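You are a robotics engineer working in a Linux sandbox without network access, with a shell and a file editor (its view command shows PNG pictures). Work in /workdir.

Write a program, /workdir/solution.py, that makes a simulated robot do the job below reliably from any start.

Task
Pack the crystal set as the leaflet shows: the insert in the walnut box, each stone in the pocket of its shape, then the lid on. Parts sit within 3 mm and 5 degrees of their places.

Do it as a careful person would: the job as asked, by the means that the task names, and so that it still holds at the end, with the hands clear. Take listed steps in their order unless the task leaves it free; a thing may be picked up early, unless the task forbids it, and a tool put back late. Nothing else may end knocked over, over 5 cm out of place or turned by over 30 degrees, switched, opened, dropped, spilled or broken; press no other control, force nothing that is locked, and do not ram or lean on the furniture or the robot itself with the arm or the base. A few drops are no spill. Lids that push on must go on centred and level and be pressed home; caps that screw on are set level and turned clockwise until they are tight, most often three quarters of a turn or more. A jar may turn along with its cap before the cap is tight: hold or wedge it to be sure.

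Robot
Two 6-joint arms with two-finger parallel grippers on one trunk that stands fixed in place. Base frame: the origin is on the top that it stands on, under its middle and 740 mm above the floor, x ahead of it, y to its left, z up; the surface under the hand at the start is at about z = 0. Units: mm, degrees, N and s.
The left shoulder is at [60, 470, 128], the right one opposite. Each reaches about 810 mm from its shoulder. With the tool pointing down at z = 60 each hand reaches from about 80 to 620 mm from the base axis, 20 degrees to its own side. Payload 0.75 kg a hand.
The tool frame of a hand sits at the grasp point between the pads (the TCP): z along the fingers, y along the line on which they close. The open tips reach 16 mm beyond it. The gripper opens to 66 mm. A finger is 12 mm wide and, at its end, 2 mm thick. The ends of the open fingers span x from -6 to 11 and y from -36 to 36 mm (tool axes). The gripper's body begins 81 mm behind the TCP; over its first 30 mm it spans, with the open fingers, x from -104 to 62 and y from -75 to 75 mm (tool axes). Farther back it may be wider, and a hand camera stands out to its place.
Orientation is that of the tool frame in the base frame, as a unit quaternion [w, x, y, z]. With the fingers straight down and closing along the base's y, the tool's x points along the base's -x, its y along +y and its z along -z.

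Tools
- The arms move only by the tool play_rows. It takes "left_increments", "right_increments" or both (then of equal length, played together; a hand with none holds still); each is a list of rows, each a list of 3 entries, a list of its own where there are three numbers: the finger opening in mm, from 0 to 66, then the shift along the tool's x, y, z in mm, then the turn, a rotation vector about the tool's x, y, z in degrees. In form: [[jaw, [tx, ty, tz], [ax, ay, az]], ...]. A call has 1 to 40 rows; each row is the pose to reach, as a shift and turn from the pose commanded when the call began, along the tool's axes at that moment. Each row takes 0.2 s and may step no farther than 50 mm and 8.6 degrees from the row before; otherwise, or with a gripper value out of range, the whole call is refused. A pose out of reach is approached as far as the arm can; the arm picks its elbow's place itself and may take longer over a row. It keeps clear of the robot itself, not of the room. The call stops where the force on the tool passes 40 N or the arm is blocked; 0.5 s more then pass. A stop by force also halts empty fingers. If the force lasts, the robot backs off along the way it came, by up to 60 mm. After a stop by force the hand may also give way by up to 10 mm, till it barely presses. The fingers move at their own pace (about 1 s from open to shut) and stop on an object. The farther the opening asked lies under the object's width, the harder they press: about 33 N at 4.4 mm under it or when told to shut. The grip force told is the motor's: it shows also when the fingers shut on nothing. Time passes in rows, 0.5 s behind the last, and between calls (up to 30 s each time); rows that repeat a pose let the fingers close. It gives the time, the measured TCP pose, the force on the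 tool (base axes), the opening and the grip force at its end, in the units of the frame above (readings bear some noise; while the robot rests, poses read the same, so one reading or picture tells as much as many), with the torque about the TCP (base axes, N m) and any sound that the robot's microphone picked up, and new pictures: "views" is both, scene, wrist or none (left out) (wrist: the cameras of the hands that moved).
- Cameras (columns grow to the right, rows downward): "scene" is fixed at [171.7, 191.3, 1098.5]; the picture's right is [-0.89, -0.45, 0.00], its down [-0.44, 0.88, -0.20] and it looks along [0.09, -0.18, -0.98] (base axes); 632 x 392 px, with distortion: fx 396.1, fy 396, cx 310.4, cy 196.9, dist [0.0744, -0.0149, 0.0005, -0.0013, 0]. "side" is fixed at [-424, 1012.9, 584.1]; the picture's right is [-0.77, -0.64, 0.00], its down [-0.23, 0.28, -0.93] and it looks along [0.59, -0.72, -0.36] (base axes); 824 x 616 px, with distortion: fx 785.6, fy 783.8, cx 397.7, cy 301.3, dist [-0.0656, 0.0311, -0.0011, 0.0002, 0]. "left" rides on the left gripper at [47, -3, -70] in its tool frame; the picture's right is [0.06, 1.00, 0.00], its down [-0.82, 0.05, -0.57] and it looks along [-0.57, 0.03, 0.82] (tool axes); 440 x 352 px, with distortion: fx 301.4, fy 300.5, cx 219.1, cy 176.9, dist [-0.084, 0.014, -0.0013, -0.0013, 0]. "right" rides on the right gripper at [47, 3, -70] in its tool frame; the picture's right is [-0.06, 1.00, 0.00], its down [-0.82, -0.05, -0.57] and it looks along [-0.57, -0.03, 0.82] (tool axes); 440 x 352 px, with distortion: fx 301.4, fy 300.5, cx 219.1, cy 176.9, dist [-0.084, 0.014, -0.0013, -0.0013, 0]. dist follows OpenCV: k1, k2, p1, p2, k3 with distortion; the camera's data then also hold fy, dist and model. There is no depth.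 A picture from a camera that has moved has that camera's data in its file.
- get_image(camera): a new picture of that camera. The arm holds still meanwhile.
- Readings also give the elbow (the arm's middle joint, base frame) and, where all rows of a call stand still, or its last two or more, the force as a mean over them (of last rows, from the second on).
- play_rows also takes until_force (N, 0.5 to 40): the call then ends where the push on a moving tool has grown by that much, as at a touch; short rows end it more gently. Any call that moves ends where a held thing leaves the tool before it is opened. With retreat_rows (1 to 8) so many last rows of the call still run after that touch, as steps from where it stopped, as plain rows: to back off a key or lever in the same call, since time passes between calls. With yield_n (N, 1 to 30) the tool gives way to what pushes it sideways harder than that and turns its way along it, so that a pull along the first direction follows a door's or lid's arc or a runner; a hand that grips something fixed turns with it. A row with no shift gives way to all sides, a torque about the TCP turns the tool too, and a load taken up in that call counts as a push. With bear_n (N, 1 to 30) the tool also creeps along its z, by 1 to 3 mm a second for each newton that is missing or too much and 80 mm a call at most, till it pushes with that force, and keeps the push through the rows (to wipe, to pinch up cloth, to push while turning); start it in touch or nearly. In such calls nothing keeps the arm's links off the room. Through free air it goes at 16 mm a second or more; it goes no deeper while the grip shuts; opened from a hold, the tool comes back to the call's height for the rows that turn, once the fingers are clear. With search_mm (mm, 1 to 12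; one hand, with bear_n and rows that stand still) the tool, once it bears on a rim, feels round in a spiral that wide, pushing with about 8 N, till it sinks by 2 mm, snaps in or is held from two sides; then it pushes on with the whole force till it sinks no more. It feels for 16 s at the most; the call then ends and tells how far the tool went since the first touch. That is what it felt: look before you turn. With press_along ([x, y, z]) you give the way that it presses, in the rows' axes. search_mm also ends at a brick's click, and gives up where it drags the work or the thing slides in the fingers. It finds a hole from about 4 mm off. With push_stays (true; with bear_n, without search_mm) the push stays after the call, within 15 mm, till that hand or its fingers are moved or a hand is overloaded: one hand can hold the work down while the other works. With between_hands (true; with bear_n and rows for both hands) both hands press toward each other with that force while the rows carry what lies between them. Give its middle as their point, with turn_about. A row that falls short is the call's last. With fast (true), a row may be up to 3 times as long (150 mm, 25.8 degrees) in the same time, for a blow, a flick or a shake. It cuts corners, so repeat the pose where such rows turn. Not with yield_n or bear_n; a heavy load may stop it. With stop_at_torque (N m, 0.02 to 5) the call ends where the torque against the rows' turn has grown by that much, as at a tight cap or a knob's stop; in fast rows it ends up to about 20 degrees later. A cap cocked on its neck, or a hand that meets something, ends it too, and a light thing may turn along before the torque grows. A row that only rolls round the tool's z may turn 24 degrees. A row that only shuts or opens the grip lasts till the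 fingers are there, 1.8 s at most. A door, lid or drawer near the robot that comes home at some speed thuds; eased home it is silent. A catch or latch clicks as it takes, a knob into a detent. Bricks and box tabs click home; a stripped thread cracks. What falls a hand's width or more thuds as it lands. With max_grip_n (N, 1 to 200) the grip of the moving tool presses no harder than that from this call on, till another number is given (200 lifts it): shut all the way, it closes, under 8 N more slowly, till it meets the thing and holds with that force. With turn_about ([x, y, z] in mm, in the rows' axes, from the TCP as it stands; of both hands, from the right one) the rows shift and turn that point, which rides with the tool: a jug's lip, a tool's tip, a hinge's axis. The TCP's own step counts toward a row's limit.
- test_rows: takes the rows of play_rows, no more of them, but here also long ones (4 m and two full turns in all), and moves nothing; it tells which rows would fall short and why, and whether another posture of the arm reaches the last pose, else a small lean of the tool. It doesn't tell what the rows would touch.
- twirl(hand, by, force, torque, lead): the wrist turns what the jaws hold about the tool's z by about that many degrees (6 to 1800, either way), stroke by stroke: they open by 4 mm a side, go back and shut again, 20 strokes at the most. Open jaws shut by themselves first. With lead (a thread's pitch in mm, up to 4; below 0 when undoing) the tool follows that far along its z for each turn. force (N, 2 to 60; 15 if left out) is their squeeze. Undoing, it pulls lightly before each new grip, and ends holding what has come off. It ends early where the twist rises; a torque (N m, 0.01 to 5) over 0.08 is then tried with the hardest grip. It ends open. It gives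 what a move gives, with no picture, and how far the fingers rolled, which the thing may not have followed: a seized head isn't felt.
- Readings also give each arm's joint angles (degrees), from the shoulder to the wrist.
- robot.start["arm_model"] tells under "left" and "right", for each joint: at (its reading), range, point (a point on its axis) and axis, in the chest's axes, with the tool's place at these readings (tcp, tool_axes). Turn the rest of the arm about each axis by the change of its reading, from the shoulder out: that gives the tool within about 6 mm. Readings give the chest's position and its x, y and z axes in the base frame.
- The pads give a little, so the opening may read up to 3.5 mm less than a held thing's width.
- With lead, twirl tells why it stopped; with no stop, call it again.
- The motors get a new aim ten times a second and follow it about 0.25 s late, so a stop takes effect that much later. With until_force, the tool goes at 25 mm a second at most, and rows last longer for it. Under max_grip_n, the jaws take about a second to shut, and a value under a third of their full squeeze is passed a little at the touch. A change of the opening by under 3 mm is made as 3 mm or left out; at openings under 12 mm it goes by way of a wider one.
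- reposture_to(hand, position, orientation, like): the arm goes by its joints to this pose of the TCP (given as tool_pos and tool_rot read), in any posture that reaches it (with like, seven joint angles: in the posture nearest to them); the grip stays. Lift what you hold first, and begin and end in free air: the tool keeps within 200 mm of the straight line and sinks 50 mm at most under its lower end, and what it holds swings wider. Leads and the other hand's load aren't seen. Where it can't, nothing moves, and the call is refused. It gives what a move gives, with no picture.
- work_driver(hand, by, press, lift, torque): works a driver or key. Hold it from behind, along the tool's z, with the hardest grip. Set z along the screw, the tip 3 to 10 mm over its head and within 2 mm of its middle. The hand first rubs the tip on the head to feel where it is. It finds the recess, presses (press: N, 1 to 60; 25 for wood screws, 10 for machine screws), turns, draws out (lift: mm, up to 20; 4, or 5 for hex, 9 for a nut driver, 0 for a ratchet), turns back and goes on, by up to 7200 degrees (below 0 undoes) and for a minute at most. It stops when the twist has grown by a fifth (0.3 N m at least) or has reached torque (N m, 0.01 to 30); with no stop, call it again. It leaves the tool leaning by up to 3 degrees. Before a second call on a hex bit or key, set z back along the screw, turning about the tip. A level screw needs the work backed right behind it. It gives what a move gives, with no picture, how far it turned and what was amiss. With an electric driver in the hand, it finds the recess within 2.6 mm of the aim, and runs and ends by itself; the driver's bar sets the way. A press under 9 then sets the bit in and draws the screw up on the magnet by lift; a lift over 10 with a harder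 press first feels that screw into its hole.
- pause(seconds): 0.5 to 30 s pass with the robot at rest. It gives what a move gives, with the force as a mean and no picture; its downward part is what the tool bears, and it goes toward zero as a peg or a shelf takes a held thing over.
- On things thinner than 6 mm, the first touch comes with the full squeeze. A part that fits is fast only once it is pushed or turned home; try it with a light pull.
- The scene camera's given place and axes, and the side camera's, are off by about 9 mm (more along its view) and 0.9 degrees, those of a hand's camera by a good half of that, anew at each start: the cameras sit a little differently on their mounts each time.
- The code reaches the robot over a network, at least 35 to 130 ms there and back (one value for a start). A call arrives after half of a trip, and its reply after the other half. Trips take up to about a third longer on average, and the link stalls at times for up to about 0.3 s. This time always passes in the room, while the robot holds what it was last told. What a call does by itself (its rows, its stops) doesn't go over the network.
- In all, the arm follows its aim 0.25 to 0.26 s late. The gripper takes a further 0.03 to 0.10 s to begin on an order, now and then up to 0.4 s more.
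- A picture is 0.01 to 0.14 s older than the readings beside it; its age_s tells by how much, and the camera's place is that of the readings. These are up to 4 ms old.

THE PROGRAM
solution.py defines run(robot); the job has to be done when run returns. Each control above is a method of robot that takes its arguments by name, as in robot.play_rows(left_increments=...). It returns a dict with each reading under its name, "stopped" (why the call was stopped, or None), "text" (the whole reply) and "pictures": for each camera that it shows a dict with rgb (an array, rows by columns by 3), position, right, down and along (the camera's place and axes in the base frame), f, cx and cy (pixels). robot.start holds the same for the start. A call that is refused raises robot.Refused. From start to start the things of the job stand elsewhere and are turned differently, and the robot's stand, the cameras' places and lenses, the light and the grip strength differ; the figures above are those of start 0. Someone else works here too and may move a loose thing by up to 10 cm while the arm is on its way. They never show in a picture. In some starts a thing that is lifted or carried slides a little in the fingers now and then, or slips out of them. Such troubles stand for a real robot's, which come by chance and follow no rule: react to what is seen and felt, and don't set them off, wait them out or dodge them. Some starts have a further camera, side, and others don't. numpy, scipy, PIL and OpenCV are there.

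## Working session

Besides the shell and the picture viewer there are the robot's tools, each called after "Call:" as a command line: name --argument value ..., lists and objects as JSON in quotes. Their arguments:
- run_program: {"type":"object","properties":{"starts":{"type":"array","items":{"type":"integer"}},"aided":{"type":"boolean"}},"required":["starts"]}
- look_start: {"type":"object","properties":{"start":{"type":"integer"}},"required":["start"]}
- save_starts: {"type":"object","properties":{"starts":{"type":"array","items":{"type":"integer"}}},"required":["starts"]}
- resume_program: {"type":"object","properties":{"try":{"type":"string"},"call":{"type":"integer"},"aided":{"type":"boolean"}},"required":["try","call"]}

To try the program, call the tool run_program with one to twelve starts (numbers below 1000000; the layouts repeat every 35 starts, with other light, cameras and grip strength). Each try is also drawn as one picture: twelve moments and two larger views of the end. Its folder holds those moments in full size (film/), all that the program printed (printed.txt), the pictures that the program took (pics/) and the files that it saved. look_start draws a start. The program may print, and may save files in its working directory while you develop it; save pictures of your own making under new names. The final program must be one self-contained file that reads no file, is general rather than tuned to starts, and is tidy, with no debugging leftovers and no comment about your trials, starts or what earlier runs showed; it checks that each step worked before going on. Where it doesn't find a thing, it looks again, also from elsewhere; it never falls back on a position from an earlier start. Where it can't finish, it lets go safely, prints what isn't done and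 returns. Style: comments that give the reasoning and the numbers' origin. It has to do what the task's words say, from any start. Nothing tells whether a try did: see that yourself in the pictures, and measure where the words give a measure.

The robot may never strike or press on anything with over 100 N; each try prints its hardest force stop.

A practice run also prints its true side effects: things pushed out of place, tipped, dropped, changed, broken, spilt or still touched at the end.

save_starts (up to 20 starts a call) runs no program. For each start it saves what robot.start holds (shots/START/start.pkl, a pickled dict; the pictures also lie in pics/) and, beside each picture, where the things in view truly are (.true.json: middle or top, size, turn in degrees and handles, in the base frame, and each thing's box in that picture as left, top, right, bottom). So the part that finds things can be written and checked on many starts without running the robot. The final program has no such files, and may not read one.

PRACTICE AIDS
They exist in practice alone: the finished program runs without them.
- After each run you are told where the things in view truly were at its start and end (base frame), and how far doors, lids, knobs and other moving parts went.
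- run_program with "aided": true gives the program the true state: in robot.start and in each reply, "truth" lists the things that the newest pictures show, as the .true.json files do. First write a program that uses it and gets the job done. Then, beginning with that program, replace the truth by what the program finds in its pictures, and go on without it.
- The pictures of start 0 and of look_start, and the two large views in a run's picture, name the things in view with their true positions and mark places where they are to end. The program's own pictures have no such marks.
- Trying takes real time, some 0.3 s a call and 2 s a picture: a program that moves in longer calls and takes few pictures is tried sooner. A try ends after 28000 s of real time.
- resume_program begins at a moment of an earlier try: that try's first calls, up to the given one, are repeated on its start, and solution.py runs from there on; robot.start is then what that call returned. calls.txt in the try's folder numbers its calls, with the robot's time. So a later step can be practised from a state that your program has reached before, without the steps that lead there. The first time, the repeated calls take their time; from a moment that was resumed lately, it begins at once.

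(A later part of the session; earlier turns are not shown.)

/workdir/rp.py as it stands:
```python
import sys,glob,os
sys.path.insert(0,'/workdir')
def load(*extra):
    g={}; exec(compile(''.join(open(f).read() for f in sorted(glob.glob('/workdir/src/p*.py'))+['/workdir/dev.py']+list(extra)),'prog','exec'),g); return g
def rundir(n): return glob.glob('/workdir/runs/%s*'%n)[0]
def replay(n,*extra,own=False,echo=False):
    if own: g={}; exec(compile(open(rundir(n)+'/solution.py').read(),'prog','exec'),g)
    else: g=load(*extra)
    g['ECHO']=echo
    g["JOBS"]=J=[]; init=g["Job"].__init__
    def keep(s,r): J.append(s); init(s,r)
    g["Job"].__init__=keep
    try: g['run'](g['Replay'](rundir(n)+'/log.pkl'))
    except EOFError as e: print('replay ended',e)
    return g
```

```bash
cd /workdir && cat src/p8*.py; cat chk.py
```

```text
# ---------------------------------------------------------------------------- handling things

TURNING_PLACE = (280, 250)  # a long part can swing round here, clear of leaflet, pole and arm's foot
TOUCH, PUSH = 2.5, 6.0      # N; coming down freely, the force reading varies by about 1 N
FIRM = 32.0                 # N; push fits take up to 25 N, and the robot stops at 40 N
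STIFFNESS = 2.5             # N for each mm that the command lies below what the hand touches
# Where to feel for an opening that leaves 1 mm of play: no point within 3.3 mm is 1 mm from these.
FEELING_SPOTS = np.vstack([[0, 0], regular(6, 1.3), regular(10, 2.6)])
MOST_LEAN = 37              # degrees; the camera and the gripper's body then still clear the table by 25 mm
TRUNK = regular(12, 45)


def grip_pose(x, y, z, yaw, pitch=0.0):
    """Hand pose that puts the middle between the fingertips on a point."""
    return hand_pose(x, y, z, yaw, pitch) @ shift(-FINGER_MIDDLE, 0, -FINGER_TIP)


def lean(hand):
    return tilt(hand @ FINGERS_DOWN)


def upward(hand):
    """The steepest way up along the pads."""
    return unit((0, 0, 1) - hand[2, 1] * hand[:3, 1])


def giving_way(arm):
    """A sideways step that eases the drag which a push sets up, as the arm's joints yield unequally."""
    return -extra(0.2 * arm.force[:2], 0.5, 1.5)


class Handler(Searcher):
    """Picks parts up, carries them and sets them into their places."""

    def grips(self, part):
        """Hand poses in the part's frame, each with a cost; a lean only serves to reach farther.

        The tips sit high enough for the part to enter its place by 5 mm or more, and low
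        enough to keep their hold if it slides by 6 mm.
        """
        if part in self.stones:
            spots = [(0, part.grip_y, z - part.pointed, line + 90, cost) for line in part.grip_lines for z, cost in ((8.5, 0), (12, 3))]
        else:
            spots = [(x, 0, 10 if part is self.insert else 15, 0, abs(x) / 2) for x in (0, -20, 20)]
        return [(cost, grip_pose(x, y, z, yaw + flip, pitch))
                for x, y, z, yaw, cost in spots for flip in (0, 180) for pitch in (0, -10, 10, -20, 20)]

    def room(self, part, place, grip, opening):
        """Gap between the hand and what is in its way; what the part is set in counts as its ground."""
        own, (*roots, housing) = apply(place, part.corners), (apply(place @ grip, piece) for piece in hand_above(opening))
        fingers = [apply(place @ grip, finger) for finger in finger_ends(opening)]
        gaps = [gap(housing, TRUNK)] + [finger[:, 2].min() - own[:, 2].min() for finger in fingers]
        for other in self.parts + [self.box, self.cradle]:
            if other is not part and other.base is not None:
                body = other.body()
                top = body[:, 2].max()
                gaps += [gap(piece[piece[:, 2] < top + 5], body) - 5 for piece in roots + [housing] if piece[:, 2].min() < top + 5]
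                if other in self.stones or gap(own, body) > -3:
                    gaps += [gap(finger, body) for finger in fingers if finger[:, 2].min() < top + 1.5]
        return min(gaps)

    def opening_for(self, part, place, grip):
        """As wide as the neighbours allow, so that the fingers pass the part without brushing it."""
        openings = [min(part.width(grip) + margin, OPEN) for margin in (20, 15, 11, 8, 6)]
        return next((opening for opening in openings if self.room(part, place, grip, opening) > 2), openings[-1])

    def cost(self, arm, part, grip, place):
        """How awkward it is to hold a part at a place; infinite if the arm cannot do it."""
        hand = place @ grip
        if lean(hand) > MOST_LEAN or not (arm.can_reach(hand) and arm.can_reach(shift(z=50) @ hand)):
            return np.inf
        crowding = max(0.0, 2 - self.room(part, place, grip, min(part.width(grip) + 11, OPEN)))
        return 4 * crowding + lean(hand) / 2 + abs(arm.joints_for(hand)[5]) / 30

    def plans(self, part, start, goals, grips):
        """All ways (cost, arm, grip, goal) to take a part from the start to a goal, the best first."""
        plans = []
        for arm in (self.left, self.right):
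            for cost, grip in grips:
                cost += self.cost(arm, part, grip, start)
                if cost < np.inf:
                    plans += [(cost + self.cost(arm, part, grip, goal), arm, grip, goal) for goal in goals]
        return sorted((plan for plan in plans if plan[0] < np.inf), key=lambda plan: plan[0])

    def sink(self, arm, hand):
        """Centres the hand over a pose and lets it down in steps too short to push hard on anything."""
        up = upward(hand)
        for count in range(20):
            error = amiss(arm.pose(), hand)[:3]
            height, aside = error @ up, error - (error @ up) * up
            if arm.stopped or arm.force[2] > 1.5 * PUSH or (height < 1.8 and (norm(aside) < 1.2 or count > 11)):
                break
            down = np.clip(height - 1, 0, 6) * (norm(aside) < 1.6 or count > 4)
            arm.nudge(np.r_[extra(aside, 0.5, 3) - down * up, 0, 0, 0], arm.pose()[:3, 3])
        return amiss(arm.pose(), hand)[:3] @ up

    def take(self, arm, part, grip):
        """Grips a part. Someone may move it meanwhile, so it is checked to the last moment."""
        def check(view):
            # What a fallen stone leans on may hide much of it.
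            if not self.track(view, part, standing(0.5, 0.5, 0.1)) and not fallen:
                raise Mishap(f"the {part.name} is not where it was")
            return part.pose() @ grip

        self.use(arm)
        fallen, hand = self.has_fallen(part), part.pose() @ grip
        opening, up = self.opening_for(part, part.pose(), grip), upward(hand)
        clear = ((part.body() - apply(hand, (FINGER_MIDDLE, 0, FINGER_TIP))) @ up).max() + (4 if part.height > part.top else 9)
        hand = check(self.fly(arm, pose((clear + 28) * up) @ hand, jaw=opening, look=True))
        hand = check(arm.go(pose(clear * up) @ hand, pace=SLOW, look=True))
        if self.sink(arm, hand) > 5:
            raise Mishap(f"the hand does not get down to the {part.name}")
        arm.relax()
        self.sink(arm, check(arm.stay(look=True)))
        # Stone takes any squeeze; wood and plastic get what holds their weight with a wide margin.
        arm.stay(0, rows=2, max_grip_n=30 if part in self.stones else 20)
        # The pads give by up to 3.5 mm, and a stone may turn between them to a slimmer side.
        if not np.ptp(part.outline @ WAYS.T, axis=0).min() - 4.5 < arm.opening < part.width(grip) + 2:
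            arm.stay(opening, rows=2)
            raise Mishap(f"the fingers did not get the {part.name}")
        if part.pose()[2, 3] < TRAY_FLOOR + 1 and tilt(part.pose()) < 2 and gap(part.body(), self.cradle.body()) > 0:
            part.home = upright(part.pose())
        held = inv(arm.pose()) @ part.pose()
        held[1, 3] = inv(grip)[1, 3]                        # the fingers have centred it
        part.put(held, (1.5, 1, 1, 1, 1, 3), arm)
        part.presses = 0

    def has_fallen(self, part):
        return part in self.stones and tilt(part.pose()) > 10

    def holds(self, arm, part):
        """The slimmest stone is 19 mm wide."""
        return part.holder is arm and arm.opening > 12 and "left the tool" not in str(arm.stopped)

    def carry(self, arm, part, *places, pace=CARRY, look=False):
        """Moves the held part through these poses; with a look, finds out how it lies in the hand."""
        view = arm.go(*(place @ inv(part.local()) for place in places), pace=pace, look=look)
        if not self.holds(arm, part):
            raise Mishap(f"the {part.name} has slipped out of the fingers")
        if arm.stopped:
            raise Mishap(f"the way of the {part.name} is blocked")
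        if look:
            part.in_sight = self.measure_held(view, part)
        return view

    def measure_held(self, view, part):
        """Mostly the part has not stirred; but it may have slid, swung or turned between the pads."""
        swing = 0.3 if part in self.stones else 0.1
        self.belief.loosen(part.index, (0.2, 0.1, 0.2, swing, swing, swing))
        match = self.see(view, part)
        if match.share < 0.85 or match.support < 0.6 or match.surprise > 5:
            self.belief.loosen(part.index, (3, 3, 3, 5, 5, 8))
            pads = shift(FINGER_MIDDLE, 0, 10)
            moves = [shift(x, 0, z) @ spin(y=angle) for x in (0, -4, 4) for z in (0, 4, 8) for angle in (0, -8, 8)]
            moves += [shift(z=z) @ spin(z=angle) for z in (0, 4) for angle in (-12, 12) if part in self.stones]
            guesses = [inv(view.arm.mount()) @ pads @ move @ inv(pads) @ part.local() for move in moves]
            moved = max((self.see(view, part, (8, 4, 2, 2), guess) for guess in guesses), key=Match.merit)
            if moved.merit() > 1.15 * match.merit() or match.surprise > 5:
                match = moved
        return self.trust(view, match)

    def bring(self, arm, part, goal):
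        """Lifts the held part and carries it over the goal, as low as is safe in case it falls."""
        def shifted(place, x, y):
            # The part keeps its heading as far as the hand's roll allows.
            waist, *_, roll = arm.joints_for(place @ inv(part.local()))
            roll += arm.outward((x, y)) - waist
            return level(x, y, place[2, 3], roll - np.clip(roll, -160, 160)) @ pose(rotation=place[:3, :3])

        # The joints' play makes the hand dip by up to 10 mm on the way.
        height = 13 + max(other.body()[:, 2].max() for other in self.parts + [self.box] if other is not part and other.base is not None)
        height = max(height, part.body()[:, 2].min() + 10)
        start, end, route = part.resting(part.pose(), height), part.resting(goal, height), []
        self.carry(arm, part, start, pace=SLOW, look=True)
        if part in self.stones and start[0, 3] > 350:       # the hand turns only once it is clear of the leaflet
            route = [shifted(start, 330, start[1, 3])]
        elif part not in self.stones and abs(amiss(start, end)[5]) > 25:
            route = [shifted(place, TURNING_PLACE[0], TURNING_PLACE[1] * arm.sign) for place in (start, end)]
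        return self.carry(arm, part, *route, end, look=True)

    def lower(self, arm, part, goal, depth):
        """Lets the held part down till it is home, and feels for the opening if it lands on the rim.

        Even with the command at rest the hand wanders by about 1 mm, as much as the play. In touch
        it stands still, and a light push makes the part sink as soon as it slides over the opening.
        """
        tips = min(apply(inv(part.local()), finger)[:, 2].min() for finger in finger_ends(0))
        lowest = max(-2.5, depth - tips + 1.5)              # the fingertips stay above the rim
        idle, spot, tries, waits = arm.force[2], 0, 0, 0
        for _ in range(100):
            error = amiss(part.pose(), goal)
            height, push = error[2], arm.force[2] - idle
            if not self.holds(arm, part):
                raise Mishap(f"the {part.name} has slipped out of the fingers")
            # A tight fit resists more the deeper it is in, by up to about 2 N a millimetre.
            wanted = min(PUSH + 4 * max(0.0, depth - height), FIRM)
            inside = height < depth - 3.5
            if height < lowest + 0.5 or (height < 1 and push > PUSH) or (inside and (arm.stopped or push > FIRM - 4)):
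                return
            if arm.stopped:
                break
            error[:2] -= FEELING_SPOTS[spot]
            step = np.r_[extra(error[:2], 0.35, 1.5), -np.clip((wanted - push) / STIFFNESS, -1.5, min(2.5, height - lowest + 0.5)), 0, 0,
                         0.7 * extra(error[5:], np.degrees(0.3 / part.outline.max()), 0.5)]
            if push > wanted - TOUCH and not inside:
                tries += 1
                if norm(error[:2]) < 0.5 or tries > 5:
                    spot, tries = spot + 1, 0
                    if spot == len(FEELING_SPOTS):
                        break
            elif height > depth + 0.5 and push < TOUCH:
                step[3:5] = 0.5 * extra(error[3:5], 0.4, 1)
                if height > depth + 2:
                    idle += push / 2
                if norm(error[:2]) > 0.7 and waits < 5:
                    step[2], waits = -np.clip(height - depth - 2, 0, 2.5), waits + (height < depth + 3)
            elif height < depth - 1.5:
                step[:2], step[5] = giving_way(arm), 0
            arm.nudge(step, part.pose()[:3, 3])
        raise Mishap(f"the {part.name} does not go down into its place")

    def press(self, part, x):
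        """Presses a part home with the fingertips, set on its top at this x; returns the view from above."""
        place, top = part.host.pose() @ self.place_of(part), part.pose()
        # On the pointed stone the tips come to rest on the facets, a third of the way down.
        spots = [grip_pose(x, 0, (2 * part.height + part.top) / 3, yaw, pitch) for pitch in (0, -10, 10, -20, 20) for yaw in (0, 180)]
        arm, spot = min(product((self.left, self.right), spots),
                        key=lambda way: self.cost(way[0], part, way[1], place) + 10 * lean(way[1]) - 20 * (way[0] in self.busy))
        hand = level(*(top @ spot)[:3, 3], heading(top)) @ pose(rotation=spot[:3, :3])
        part.presses += 1
        self.use(arm)
        self.fly(arm, shift(z=28) @ hand, jaw=8 if part in self.stones else 28)
        arm.go(shift(z=8) @ hand, pace=SLOW)
        self.sink(arm, shift(z=2) @ hand)
        firm = FIRM / 2 if part in self.stones else FIRM
        for _ in range(20):
            push = arm.force[2]
            if arm.stopped or push > firm - 2 or amiss(arm.pose(), place @ spot)[2] < -4:
                break
            sideways = giving_way(arm) if push > PUSH else extra(amiss(arm.pose(), hand)[:2], 0.7, 1.5)
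            arm.nudge(np.r_[sideways, -min(4.0, (firm + 1 - push) / STIFFNESS / 1.3), 0, 0, 0], arm.pose()[:3, 3])
        off = amiss(arm.pose(), place @ spot)
        part.put(shift(*amiss(arm.pose(), hand)[:2], max(0.0, off[2])) @ level(*top[:2, 3], place[2, 3], heading(top)), np.full(6, 2.0))
        arm.relax()
        return arm.go(shift(z=45) @ hand, pace=SLOW, look=True)

    def release(self, arm, part):
        """Opens the fingers and draws them straight up; returns the view from there."""
        opening = self.opening_for(part, part.pose(), inv(part.local()))
        arm.relax()
        part.put(part.pose(), np.full(6, 2.0))
        arm.stay(opening, rows=2)
        return arm.go(shift(z=45) @ arm.pose(), pace=SLOW, look=True)

    def stand(self, arm, part, floor):
        """Lets the held part down till it touches, and lets go; tells if it is then seen to stand."""
        self.sink(arm, part.resting(part.pose(), floor - 2.5) @ inv(part.local()))
        view = self.release(arm, part)
        part.put(level(*part.middle()[:2], floor, heading(part.pose())), standing(1.5, 2))
        return self.track(view, part, np.zeros(6))

    def set_down(self, arm, part, goal):
        """Stands the held part on a bare surface."""
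        self.bring(arm, part, goal)
        self.carry(arm, part, shift(z=8) @ goal, pace=SLOW)
        return self.stand(arm, part, apply(goal, part.corners)[:, 2].min())

    def seat(self, arm, part, goal):
        """Sets the held part into its place."""
        place = inv(part.host.pose()) @ goal
        self.track_box(self.bring(arm, part, goal))
        for clearance in (16, 7):
            self.track_box(self.carry(arm, part, shift(z=part.depth + clearance) @ part.host.pose() @ place, pace=SLOW, look=True))
        if not part.in_sight:
            raise Mishap(f"the {part.name} cannot be made out in the hand")
        self.lower(arm, part, part.host.pose() @ place, part.depth)
        if not (self.measure(part, self.release(arm, part)) and self.settle(part)):
            raise Mishap(f"the {part.name} is not seen to sit in its place")

    def has_entered(self, part):
        """Whether a part is below its place's rim all round; a long one that nearly is, is worth one press."""
        off, margin = self.offset(part), 1.5 if part in self.stones or part.presses else -1
        return apply(off, at_height(part.outline, 0))[:, 2].max() < part.depth - margin and norm(off[:2, 3]) < 6

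    def settle(self, part):
        """Tells whether a part that was just measured is home; if it has entered but sticks, presses it."""
        while self.has_entered(part):
            off = self.offset(part)
            # A pocket's play lets a stone sit up to 11 degrees askew; the task allows 5.
            if part in self.stones and abs(heading(off)) > 4.3:
                break
            # Stones drop in by themselves; insert and lid are tight, and are pressed at least once.
            limit = 2.5 if part in self.stones or part.presses > 2 else 1.4 if part.presses else -np.inf
            if apply(off, at_height(part.outline, 0))[:, 2].max() < limit:
                if part.holder is not part.host:
                    part.put(self.place_of(part) @ off, np.full(6, 0.5), part.host)
                part.packed = True
                return True
            # The webs between the pockets lie 20, 60 and 100 mm from the middle.
            slope = off[2, 0] * part.outline.max()
            x = 0 if part in self.stones else np.sign(slope) * (100 if abs(slope) > 3 - part.presses else 20)
            if part.presses > 5 or not self.measure(part, self.press(part, x)):
                break
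        if part.holder is part.host:
            part.put(part.pose(), np.full(6, 2.0))
        return False
"""static check of solution.py: undefined globals, unknown attributes, unused names"""
import dis,builtins,types,re,ast,sys
src=open('/workdir/solution.py').read(); code=compile(src,'s','exec'); g={}; exec(code,g); bad=0
def walk(c):
    yield c
    for k in c.co_consts:
        if isinstance(k,types.CodeType): yield from walk(k)
for c in walk(code):
    for i in dis.get_instructions(c):
        if i.opname=='LOAD_GLOBAL' and i.argval not in g and not hasattr(builtins,i.argval): print('UNDEFINED',i.argval,c.co_name); bad=1
tree=ast.parse(src); stored={n.attr for n in ast.walk(tree) if isinstance(n,ast.Attribute) and isinstance(n.ctx,ast.Store)}
defs={n.name for n in ast.walk(tree) if isinstance(n,(ast.FunctionDef,ast.ClassDef))}|{n.id for n in ast.walk(tree) if isinstance(n,ast.Name) and isinstance(n.ctx,ast.Store)}
for n in ast.walk(tree):
    if isinstance(n,ast.Attribute) and isinstance(n.ctx,ast.Load) and isinstance(n.value,ast.Name) and n.value.id in('self','arm','part','stone','job','view','other','match') and n.attr not in stored|defs: print('ATTR?',n.value.id,n.attr,n.lineno); bad=1
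if 'u' in sys.argv:
    for name in sorted(defs|stored):
        if len(re.findall(r'\b%s\b'%name,src))<2: print('unused',name)
print('check', 'FAILED' if bad else 'ok', len(src.splitlines()),'lines')
```

```bash
cd /workdir && cat ed.py && (python -m black --version; python -m pyflakes --version; python -m pycodestyle --version) 2>&1 | head; awk 'length>120{print FILENAME":"FNR": "length": "$0}' src/p*.py; cat t2.py | head -60
```

```text
def sub(p,old,new,cnt=1):
    p='/workdir/'+p; s=open(p).read(); assert old in s,(p,old); open(p,'w').write(s.replace(old,new) if cnt==0 else s.replace(old,new,cnt))
def between(p,a,b,new):
    p='/workdir/'+p; s=open(p).read(); i=s.index(a); j=s.index(b,i) if b else len(s); open(p,'w').write(s[:i]+new+s[j:])
P1,P2,P3,P4,P5,P6,P7,P8,P9=['src/p%s.py'%n for n in('1_geometry','2_parts','3_vision','4_belief','5_arm','6_scene','7_search','8_handling','9_job')]
python3.13: No module named black
python3.13: No module named pyflakes
python3.13: No module named pycodestyle
src/p2_parts.py:22: 124:     "heart": (mirrored([(0, -15.36), (7.73, -8.76), (13.46, -1.48), (15.09, 5.13), (12.21, 11.32), (6.4, 13.09), (0, 9.3)]),
src/p2_parts.py:24: 127:     "oval": (mirrored([(2.48, -17.11), (6.78, -13.56), (9.57, -7.49), (10.58, 0), (9.57, 7.49), (6.78, 13.56), (2.48, 17.11)]),
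src/p2_parts.py:171: 125:             creases += [(low[i], low[i] + along[i], (0, 0, -1), sides[i]), (high[i], high[i] + along[i], sides[i], roofs[i])]
src/p2_parts.py:176: 127:         self.creases, self.faces = np.array([sample for sample, _ in samples], EDGE), np.array([faces for _, faces in samples])
src/p2_parts.py:182: 133:         sight = (edges["at"] + 0.8 * edges["normal"])[:, None] + np.linspace(-24, 24, 33)[:, None] * unit(edges["at"] - eye)[:, None]
src/p2_parts.py:203: 128:     body = [at_height(rectangle(166, 150) - (21, 0), -81), [(64, -22, -58), (64, 22, -58)], at_height(rectangle(70, 70), -HAND)]
src/p2_parts.py:211: 126:         for first, shares in ((0, np.linspace(0, 0.95, 20)), (2, np.linspace(0.15, 0.85, 10)), (3, np.linspace(0.04, 1, 30))):
src/p3_vision.py:115: 121:         profile = sum(view.sample(image, line + side * tangent[:, None], cv2.INTER_CUBIC) for side in (-0.7, 0, 0.7)) / 3
src/p3_vision.py:172: 122:             found.append((best[row, column], self.frame @ level(self.xs[column], self.ys[row], 0, best_yaw[row, column])))
src/p3_vision.py:204: 125:     ground = cv2.medianBlur(np.clip(np.where(plan.seen, strength, 40), 0, 255).astype(np.uint8), int(35 / plan.cell) * 2 + 1)
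src/p3_vision.py:237: 121:         tries = Rotation.from_rotvec(np.vstack([np.zeros(3), chance.normal(0, np.radians(spread), (24, 3))])).as_matrix()
src/p4_belief.py:66: 138:         return Match(search, search.matched(step), predict(state) @ twist(slack), state, self.cov - (shrink + shrink.T) / 2, pull, spread)
src/p5_arm.py:39: 125:         self.reply, self.opening, self.force = reply, reply[self.side + "_grip_width"], np.array(reply[self.side + "_force"])
src/p5_arm.py:40: 123:         joints = np.delete(reply[self.side + "_joint angles"], 2) * np.array([-self.sign, 1, 1, -self.sign, 1, -self.sign])
src/p5_arm.py:42: 130:         told = pose(reply[self.side + "_tool_pos"], turn(np.degrees(2 * np.arctan2(norm(axis), w)) * np.array(axis) / norm(axis)))
src/p5_arm.py:50: 128:         return forward(self.side, (self.joints if joints is None else joints) + state[self.offsets]) @ twist(state[self.wobble])
src/p5_arm.py:81: 143:         path = np.array([inverse(self.side, pose(start[:3, 3] + share * way, turn((0, 0, share * swing)) @ start[:3, :3] @ turn(share * rest)))
src/p6_scene.py:19: 140:         self.cradle, self.box, self.insert, self.lid = (make().join(self.belief) for make in (make_cradle, make_box, make_insert, make_lid))
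src/p6_scene.py:20: 126:         self.stones = [Stone(name).join(self.belief).belongs(self.insert, pocket_place(number), POCKET_DEPTH, STONES[name][4])
src/p6_scene.py:42: 144:         return self.belief.match(view, image, free, part.edges if edges is None else edges, predict, unknowns, reaches, guess, part.depth_error)
src/p6_scene.py:50: 136:         guesses = [self.fit(view, self.cradle, (reach, 12, 6), guess=guess, image=light, edges=outline).placed for reach in (8, 20, 40)]
src/p6_scene.py:52: 123:         return max((self.fit(view, self.cradle, guess=start, edges=edges) for start in guesses + [guess]), key=Match.merit)
src/p6_scene.py:78: 145:         for vantage in ((250, 225 * y, 250, -90 * y), (170, 100 * y, 250, -20 * y), (330, 200 * y, 240, -120 * y), (200, 330 * y, 240, -50 * y)):
src/p6_scene.py:87: 131:         for swing, pitch, distance in ((-150, 15, 200), (-90, 5, 270), (-40, 5, 200), (0, -10, 160), (70, 0, 260), (140, 15, 200)):
src/p6_scene.py:152: 128:                     if self.stone_at(view, part, guess[:2, 3]) if part in self.stones else self.long_part_at(view, part, guess):
src/p7_search.py:7: 133: VANTAGES = ((250, 60, 240, 0, 10), (170, 160, 200, 0, 12), (230, 290, 200, 0, 12), (300, 400, 200, -50, 12), (260, 540, 240, 10, 10))
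src/p7_search.py:50: 129:         ends = [pose((min(end[0, 3], 330), end[1, 3], max(end[2, 3], SAFE_HEIGHT)), end[:3, :3]) for end in (arm.pose(), target)]
src/p7_search.py:52: 132:         route = [end for end, beyond in zip(ends, (here, target)) if far and (beyond[0, 3] > 350 or beyond[2, 3] < SAFE_HEIGHT - 8)]
src/p7_search.py:66: 128:         for arm in sorted((self.left, self.right), key=lambda arm: norm(point - SHOULDER[arm.side]) - 150 * (arm in self.busy)):
src/p7_search.py:97: 125:         everywhere = self.vantages(self.left, VANTAGES + MORE_VANTAGES) + self.vantages(self.right, VANTAGES + MORE_VANTAGES)
src/p7_search.py:142: 123:             sunk = abs(apply(inv(self.insert.pose()) @ part.pose(), edges["at"])) < np.divide(INSERT_SIZE, (2, 2, 1)) - 1.5
src/p7_search.py:149: 121:         return self.trust(view, self.see(view, part)) or self.trust(view, self.see(view, part, (10, 5, 2, 2)), share=0.7)
src/p7_search.py:154: 124:         uppermost = next(part for part in (self.lid, self.insert, self.box) if part is self.box or part.holder is part.host)
src/p7_search.py:193: 125:                 fits = [self.see(view, part, (8, 4, 2, 2), inv(view.camera) @ part.host.pose() @ guess) for guess in guesses]
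src/p8_handling.py:44: 136:             spots = [(0, part.grip_y, z - part.pointed, line + 90, cost) for line in part.grip_lines for z, cost in ((8.5, 0), (12, 3))]
src/p8_handling.py:52: 122:         own, (*roots, housing) = apply(place, part.corners), (apply(place @ grip, piece) for piece in hand_above(opening))
src/p8_handling.py:59: 131:                 gaps += [gap(piece[piece[:, 2] < top + 5], body) - 5 for piece in roots + [housing] if piece[:, 2].min() < top + 5]
src/p8_handling.py:110: 127:         clear = ((part.body() - apply(hand, (FINGER_MIDDLE, 0, FINGER_TIP))) @ up).max() + (4 if part.height > part.top else 9)
src/p8_handling.py:173: 136:         height = 13 + max(other.body()[:, 2].max() for other in self.parts + [self.box] if other is not part and other.base is not None)
src/p8_handling.py:205: 137:             step = np.r_[extra(error[:2], 0.35, 1.5), -np.clip((wanted - push) / STIFFNESS, -1.5, min(2.5, height - lowest + 0.5)), 0, 0,
src/p8_handling.py:228: 134:         spots = [grip_pose(x, 0, (2 * part.height + part.top) / 3, yaw, pitch) for pitch in (0, -10, 10, -20, 20) for yaw in (0, 180)]
src/p8_handling.py:230: 128:                         key=lambda way: self.cost(way[0], part, way[1], place) + 10 * lean(way[1]) - 20 * (way[0] in self.busy))
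src/p8_handling.py:245: 136:         part.put(shift(*amiss(arm.pose(), hand)[:2], max(0.0, off[2])) @ level(*top[:2, 3], place[2, 3], heading(top)), np.full(6, 2.0))
src/p8_handling.py:275: 131:             self.track_box(self.carry(arm, part, shift(z=part.depth + clearance) @ part.host.pose() @ place, pace=SLOW, look=True))
src/p9_job.py:41: 124:                     plans += [(cost + onward[0][0], *rest) for cost, *rest in self.plans(part, part.pose(), [place], grips)]
import resource,sys
from rp import *
g=load(); 
if len(sys.argv)>1:
    g['Belief'].match=g['_match']
R=g['Replay'](rundir('024_start21')+'/log.pkl'); print('after load',resource.getrusage(0).ru_maxrss//1024)
try: g['run'](R)
except EOFError as e: print(e)
print('peak MB',resource.getrusage(0).ru_maxrss//1024)
```

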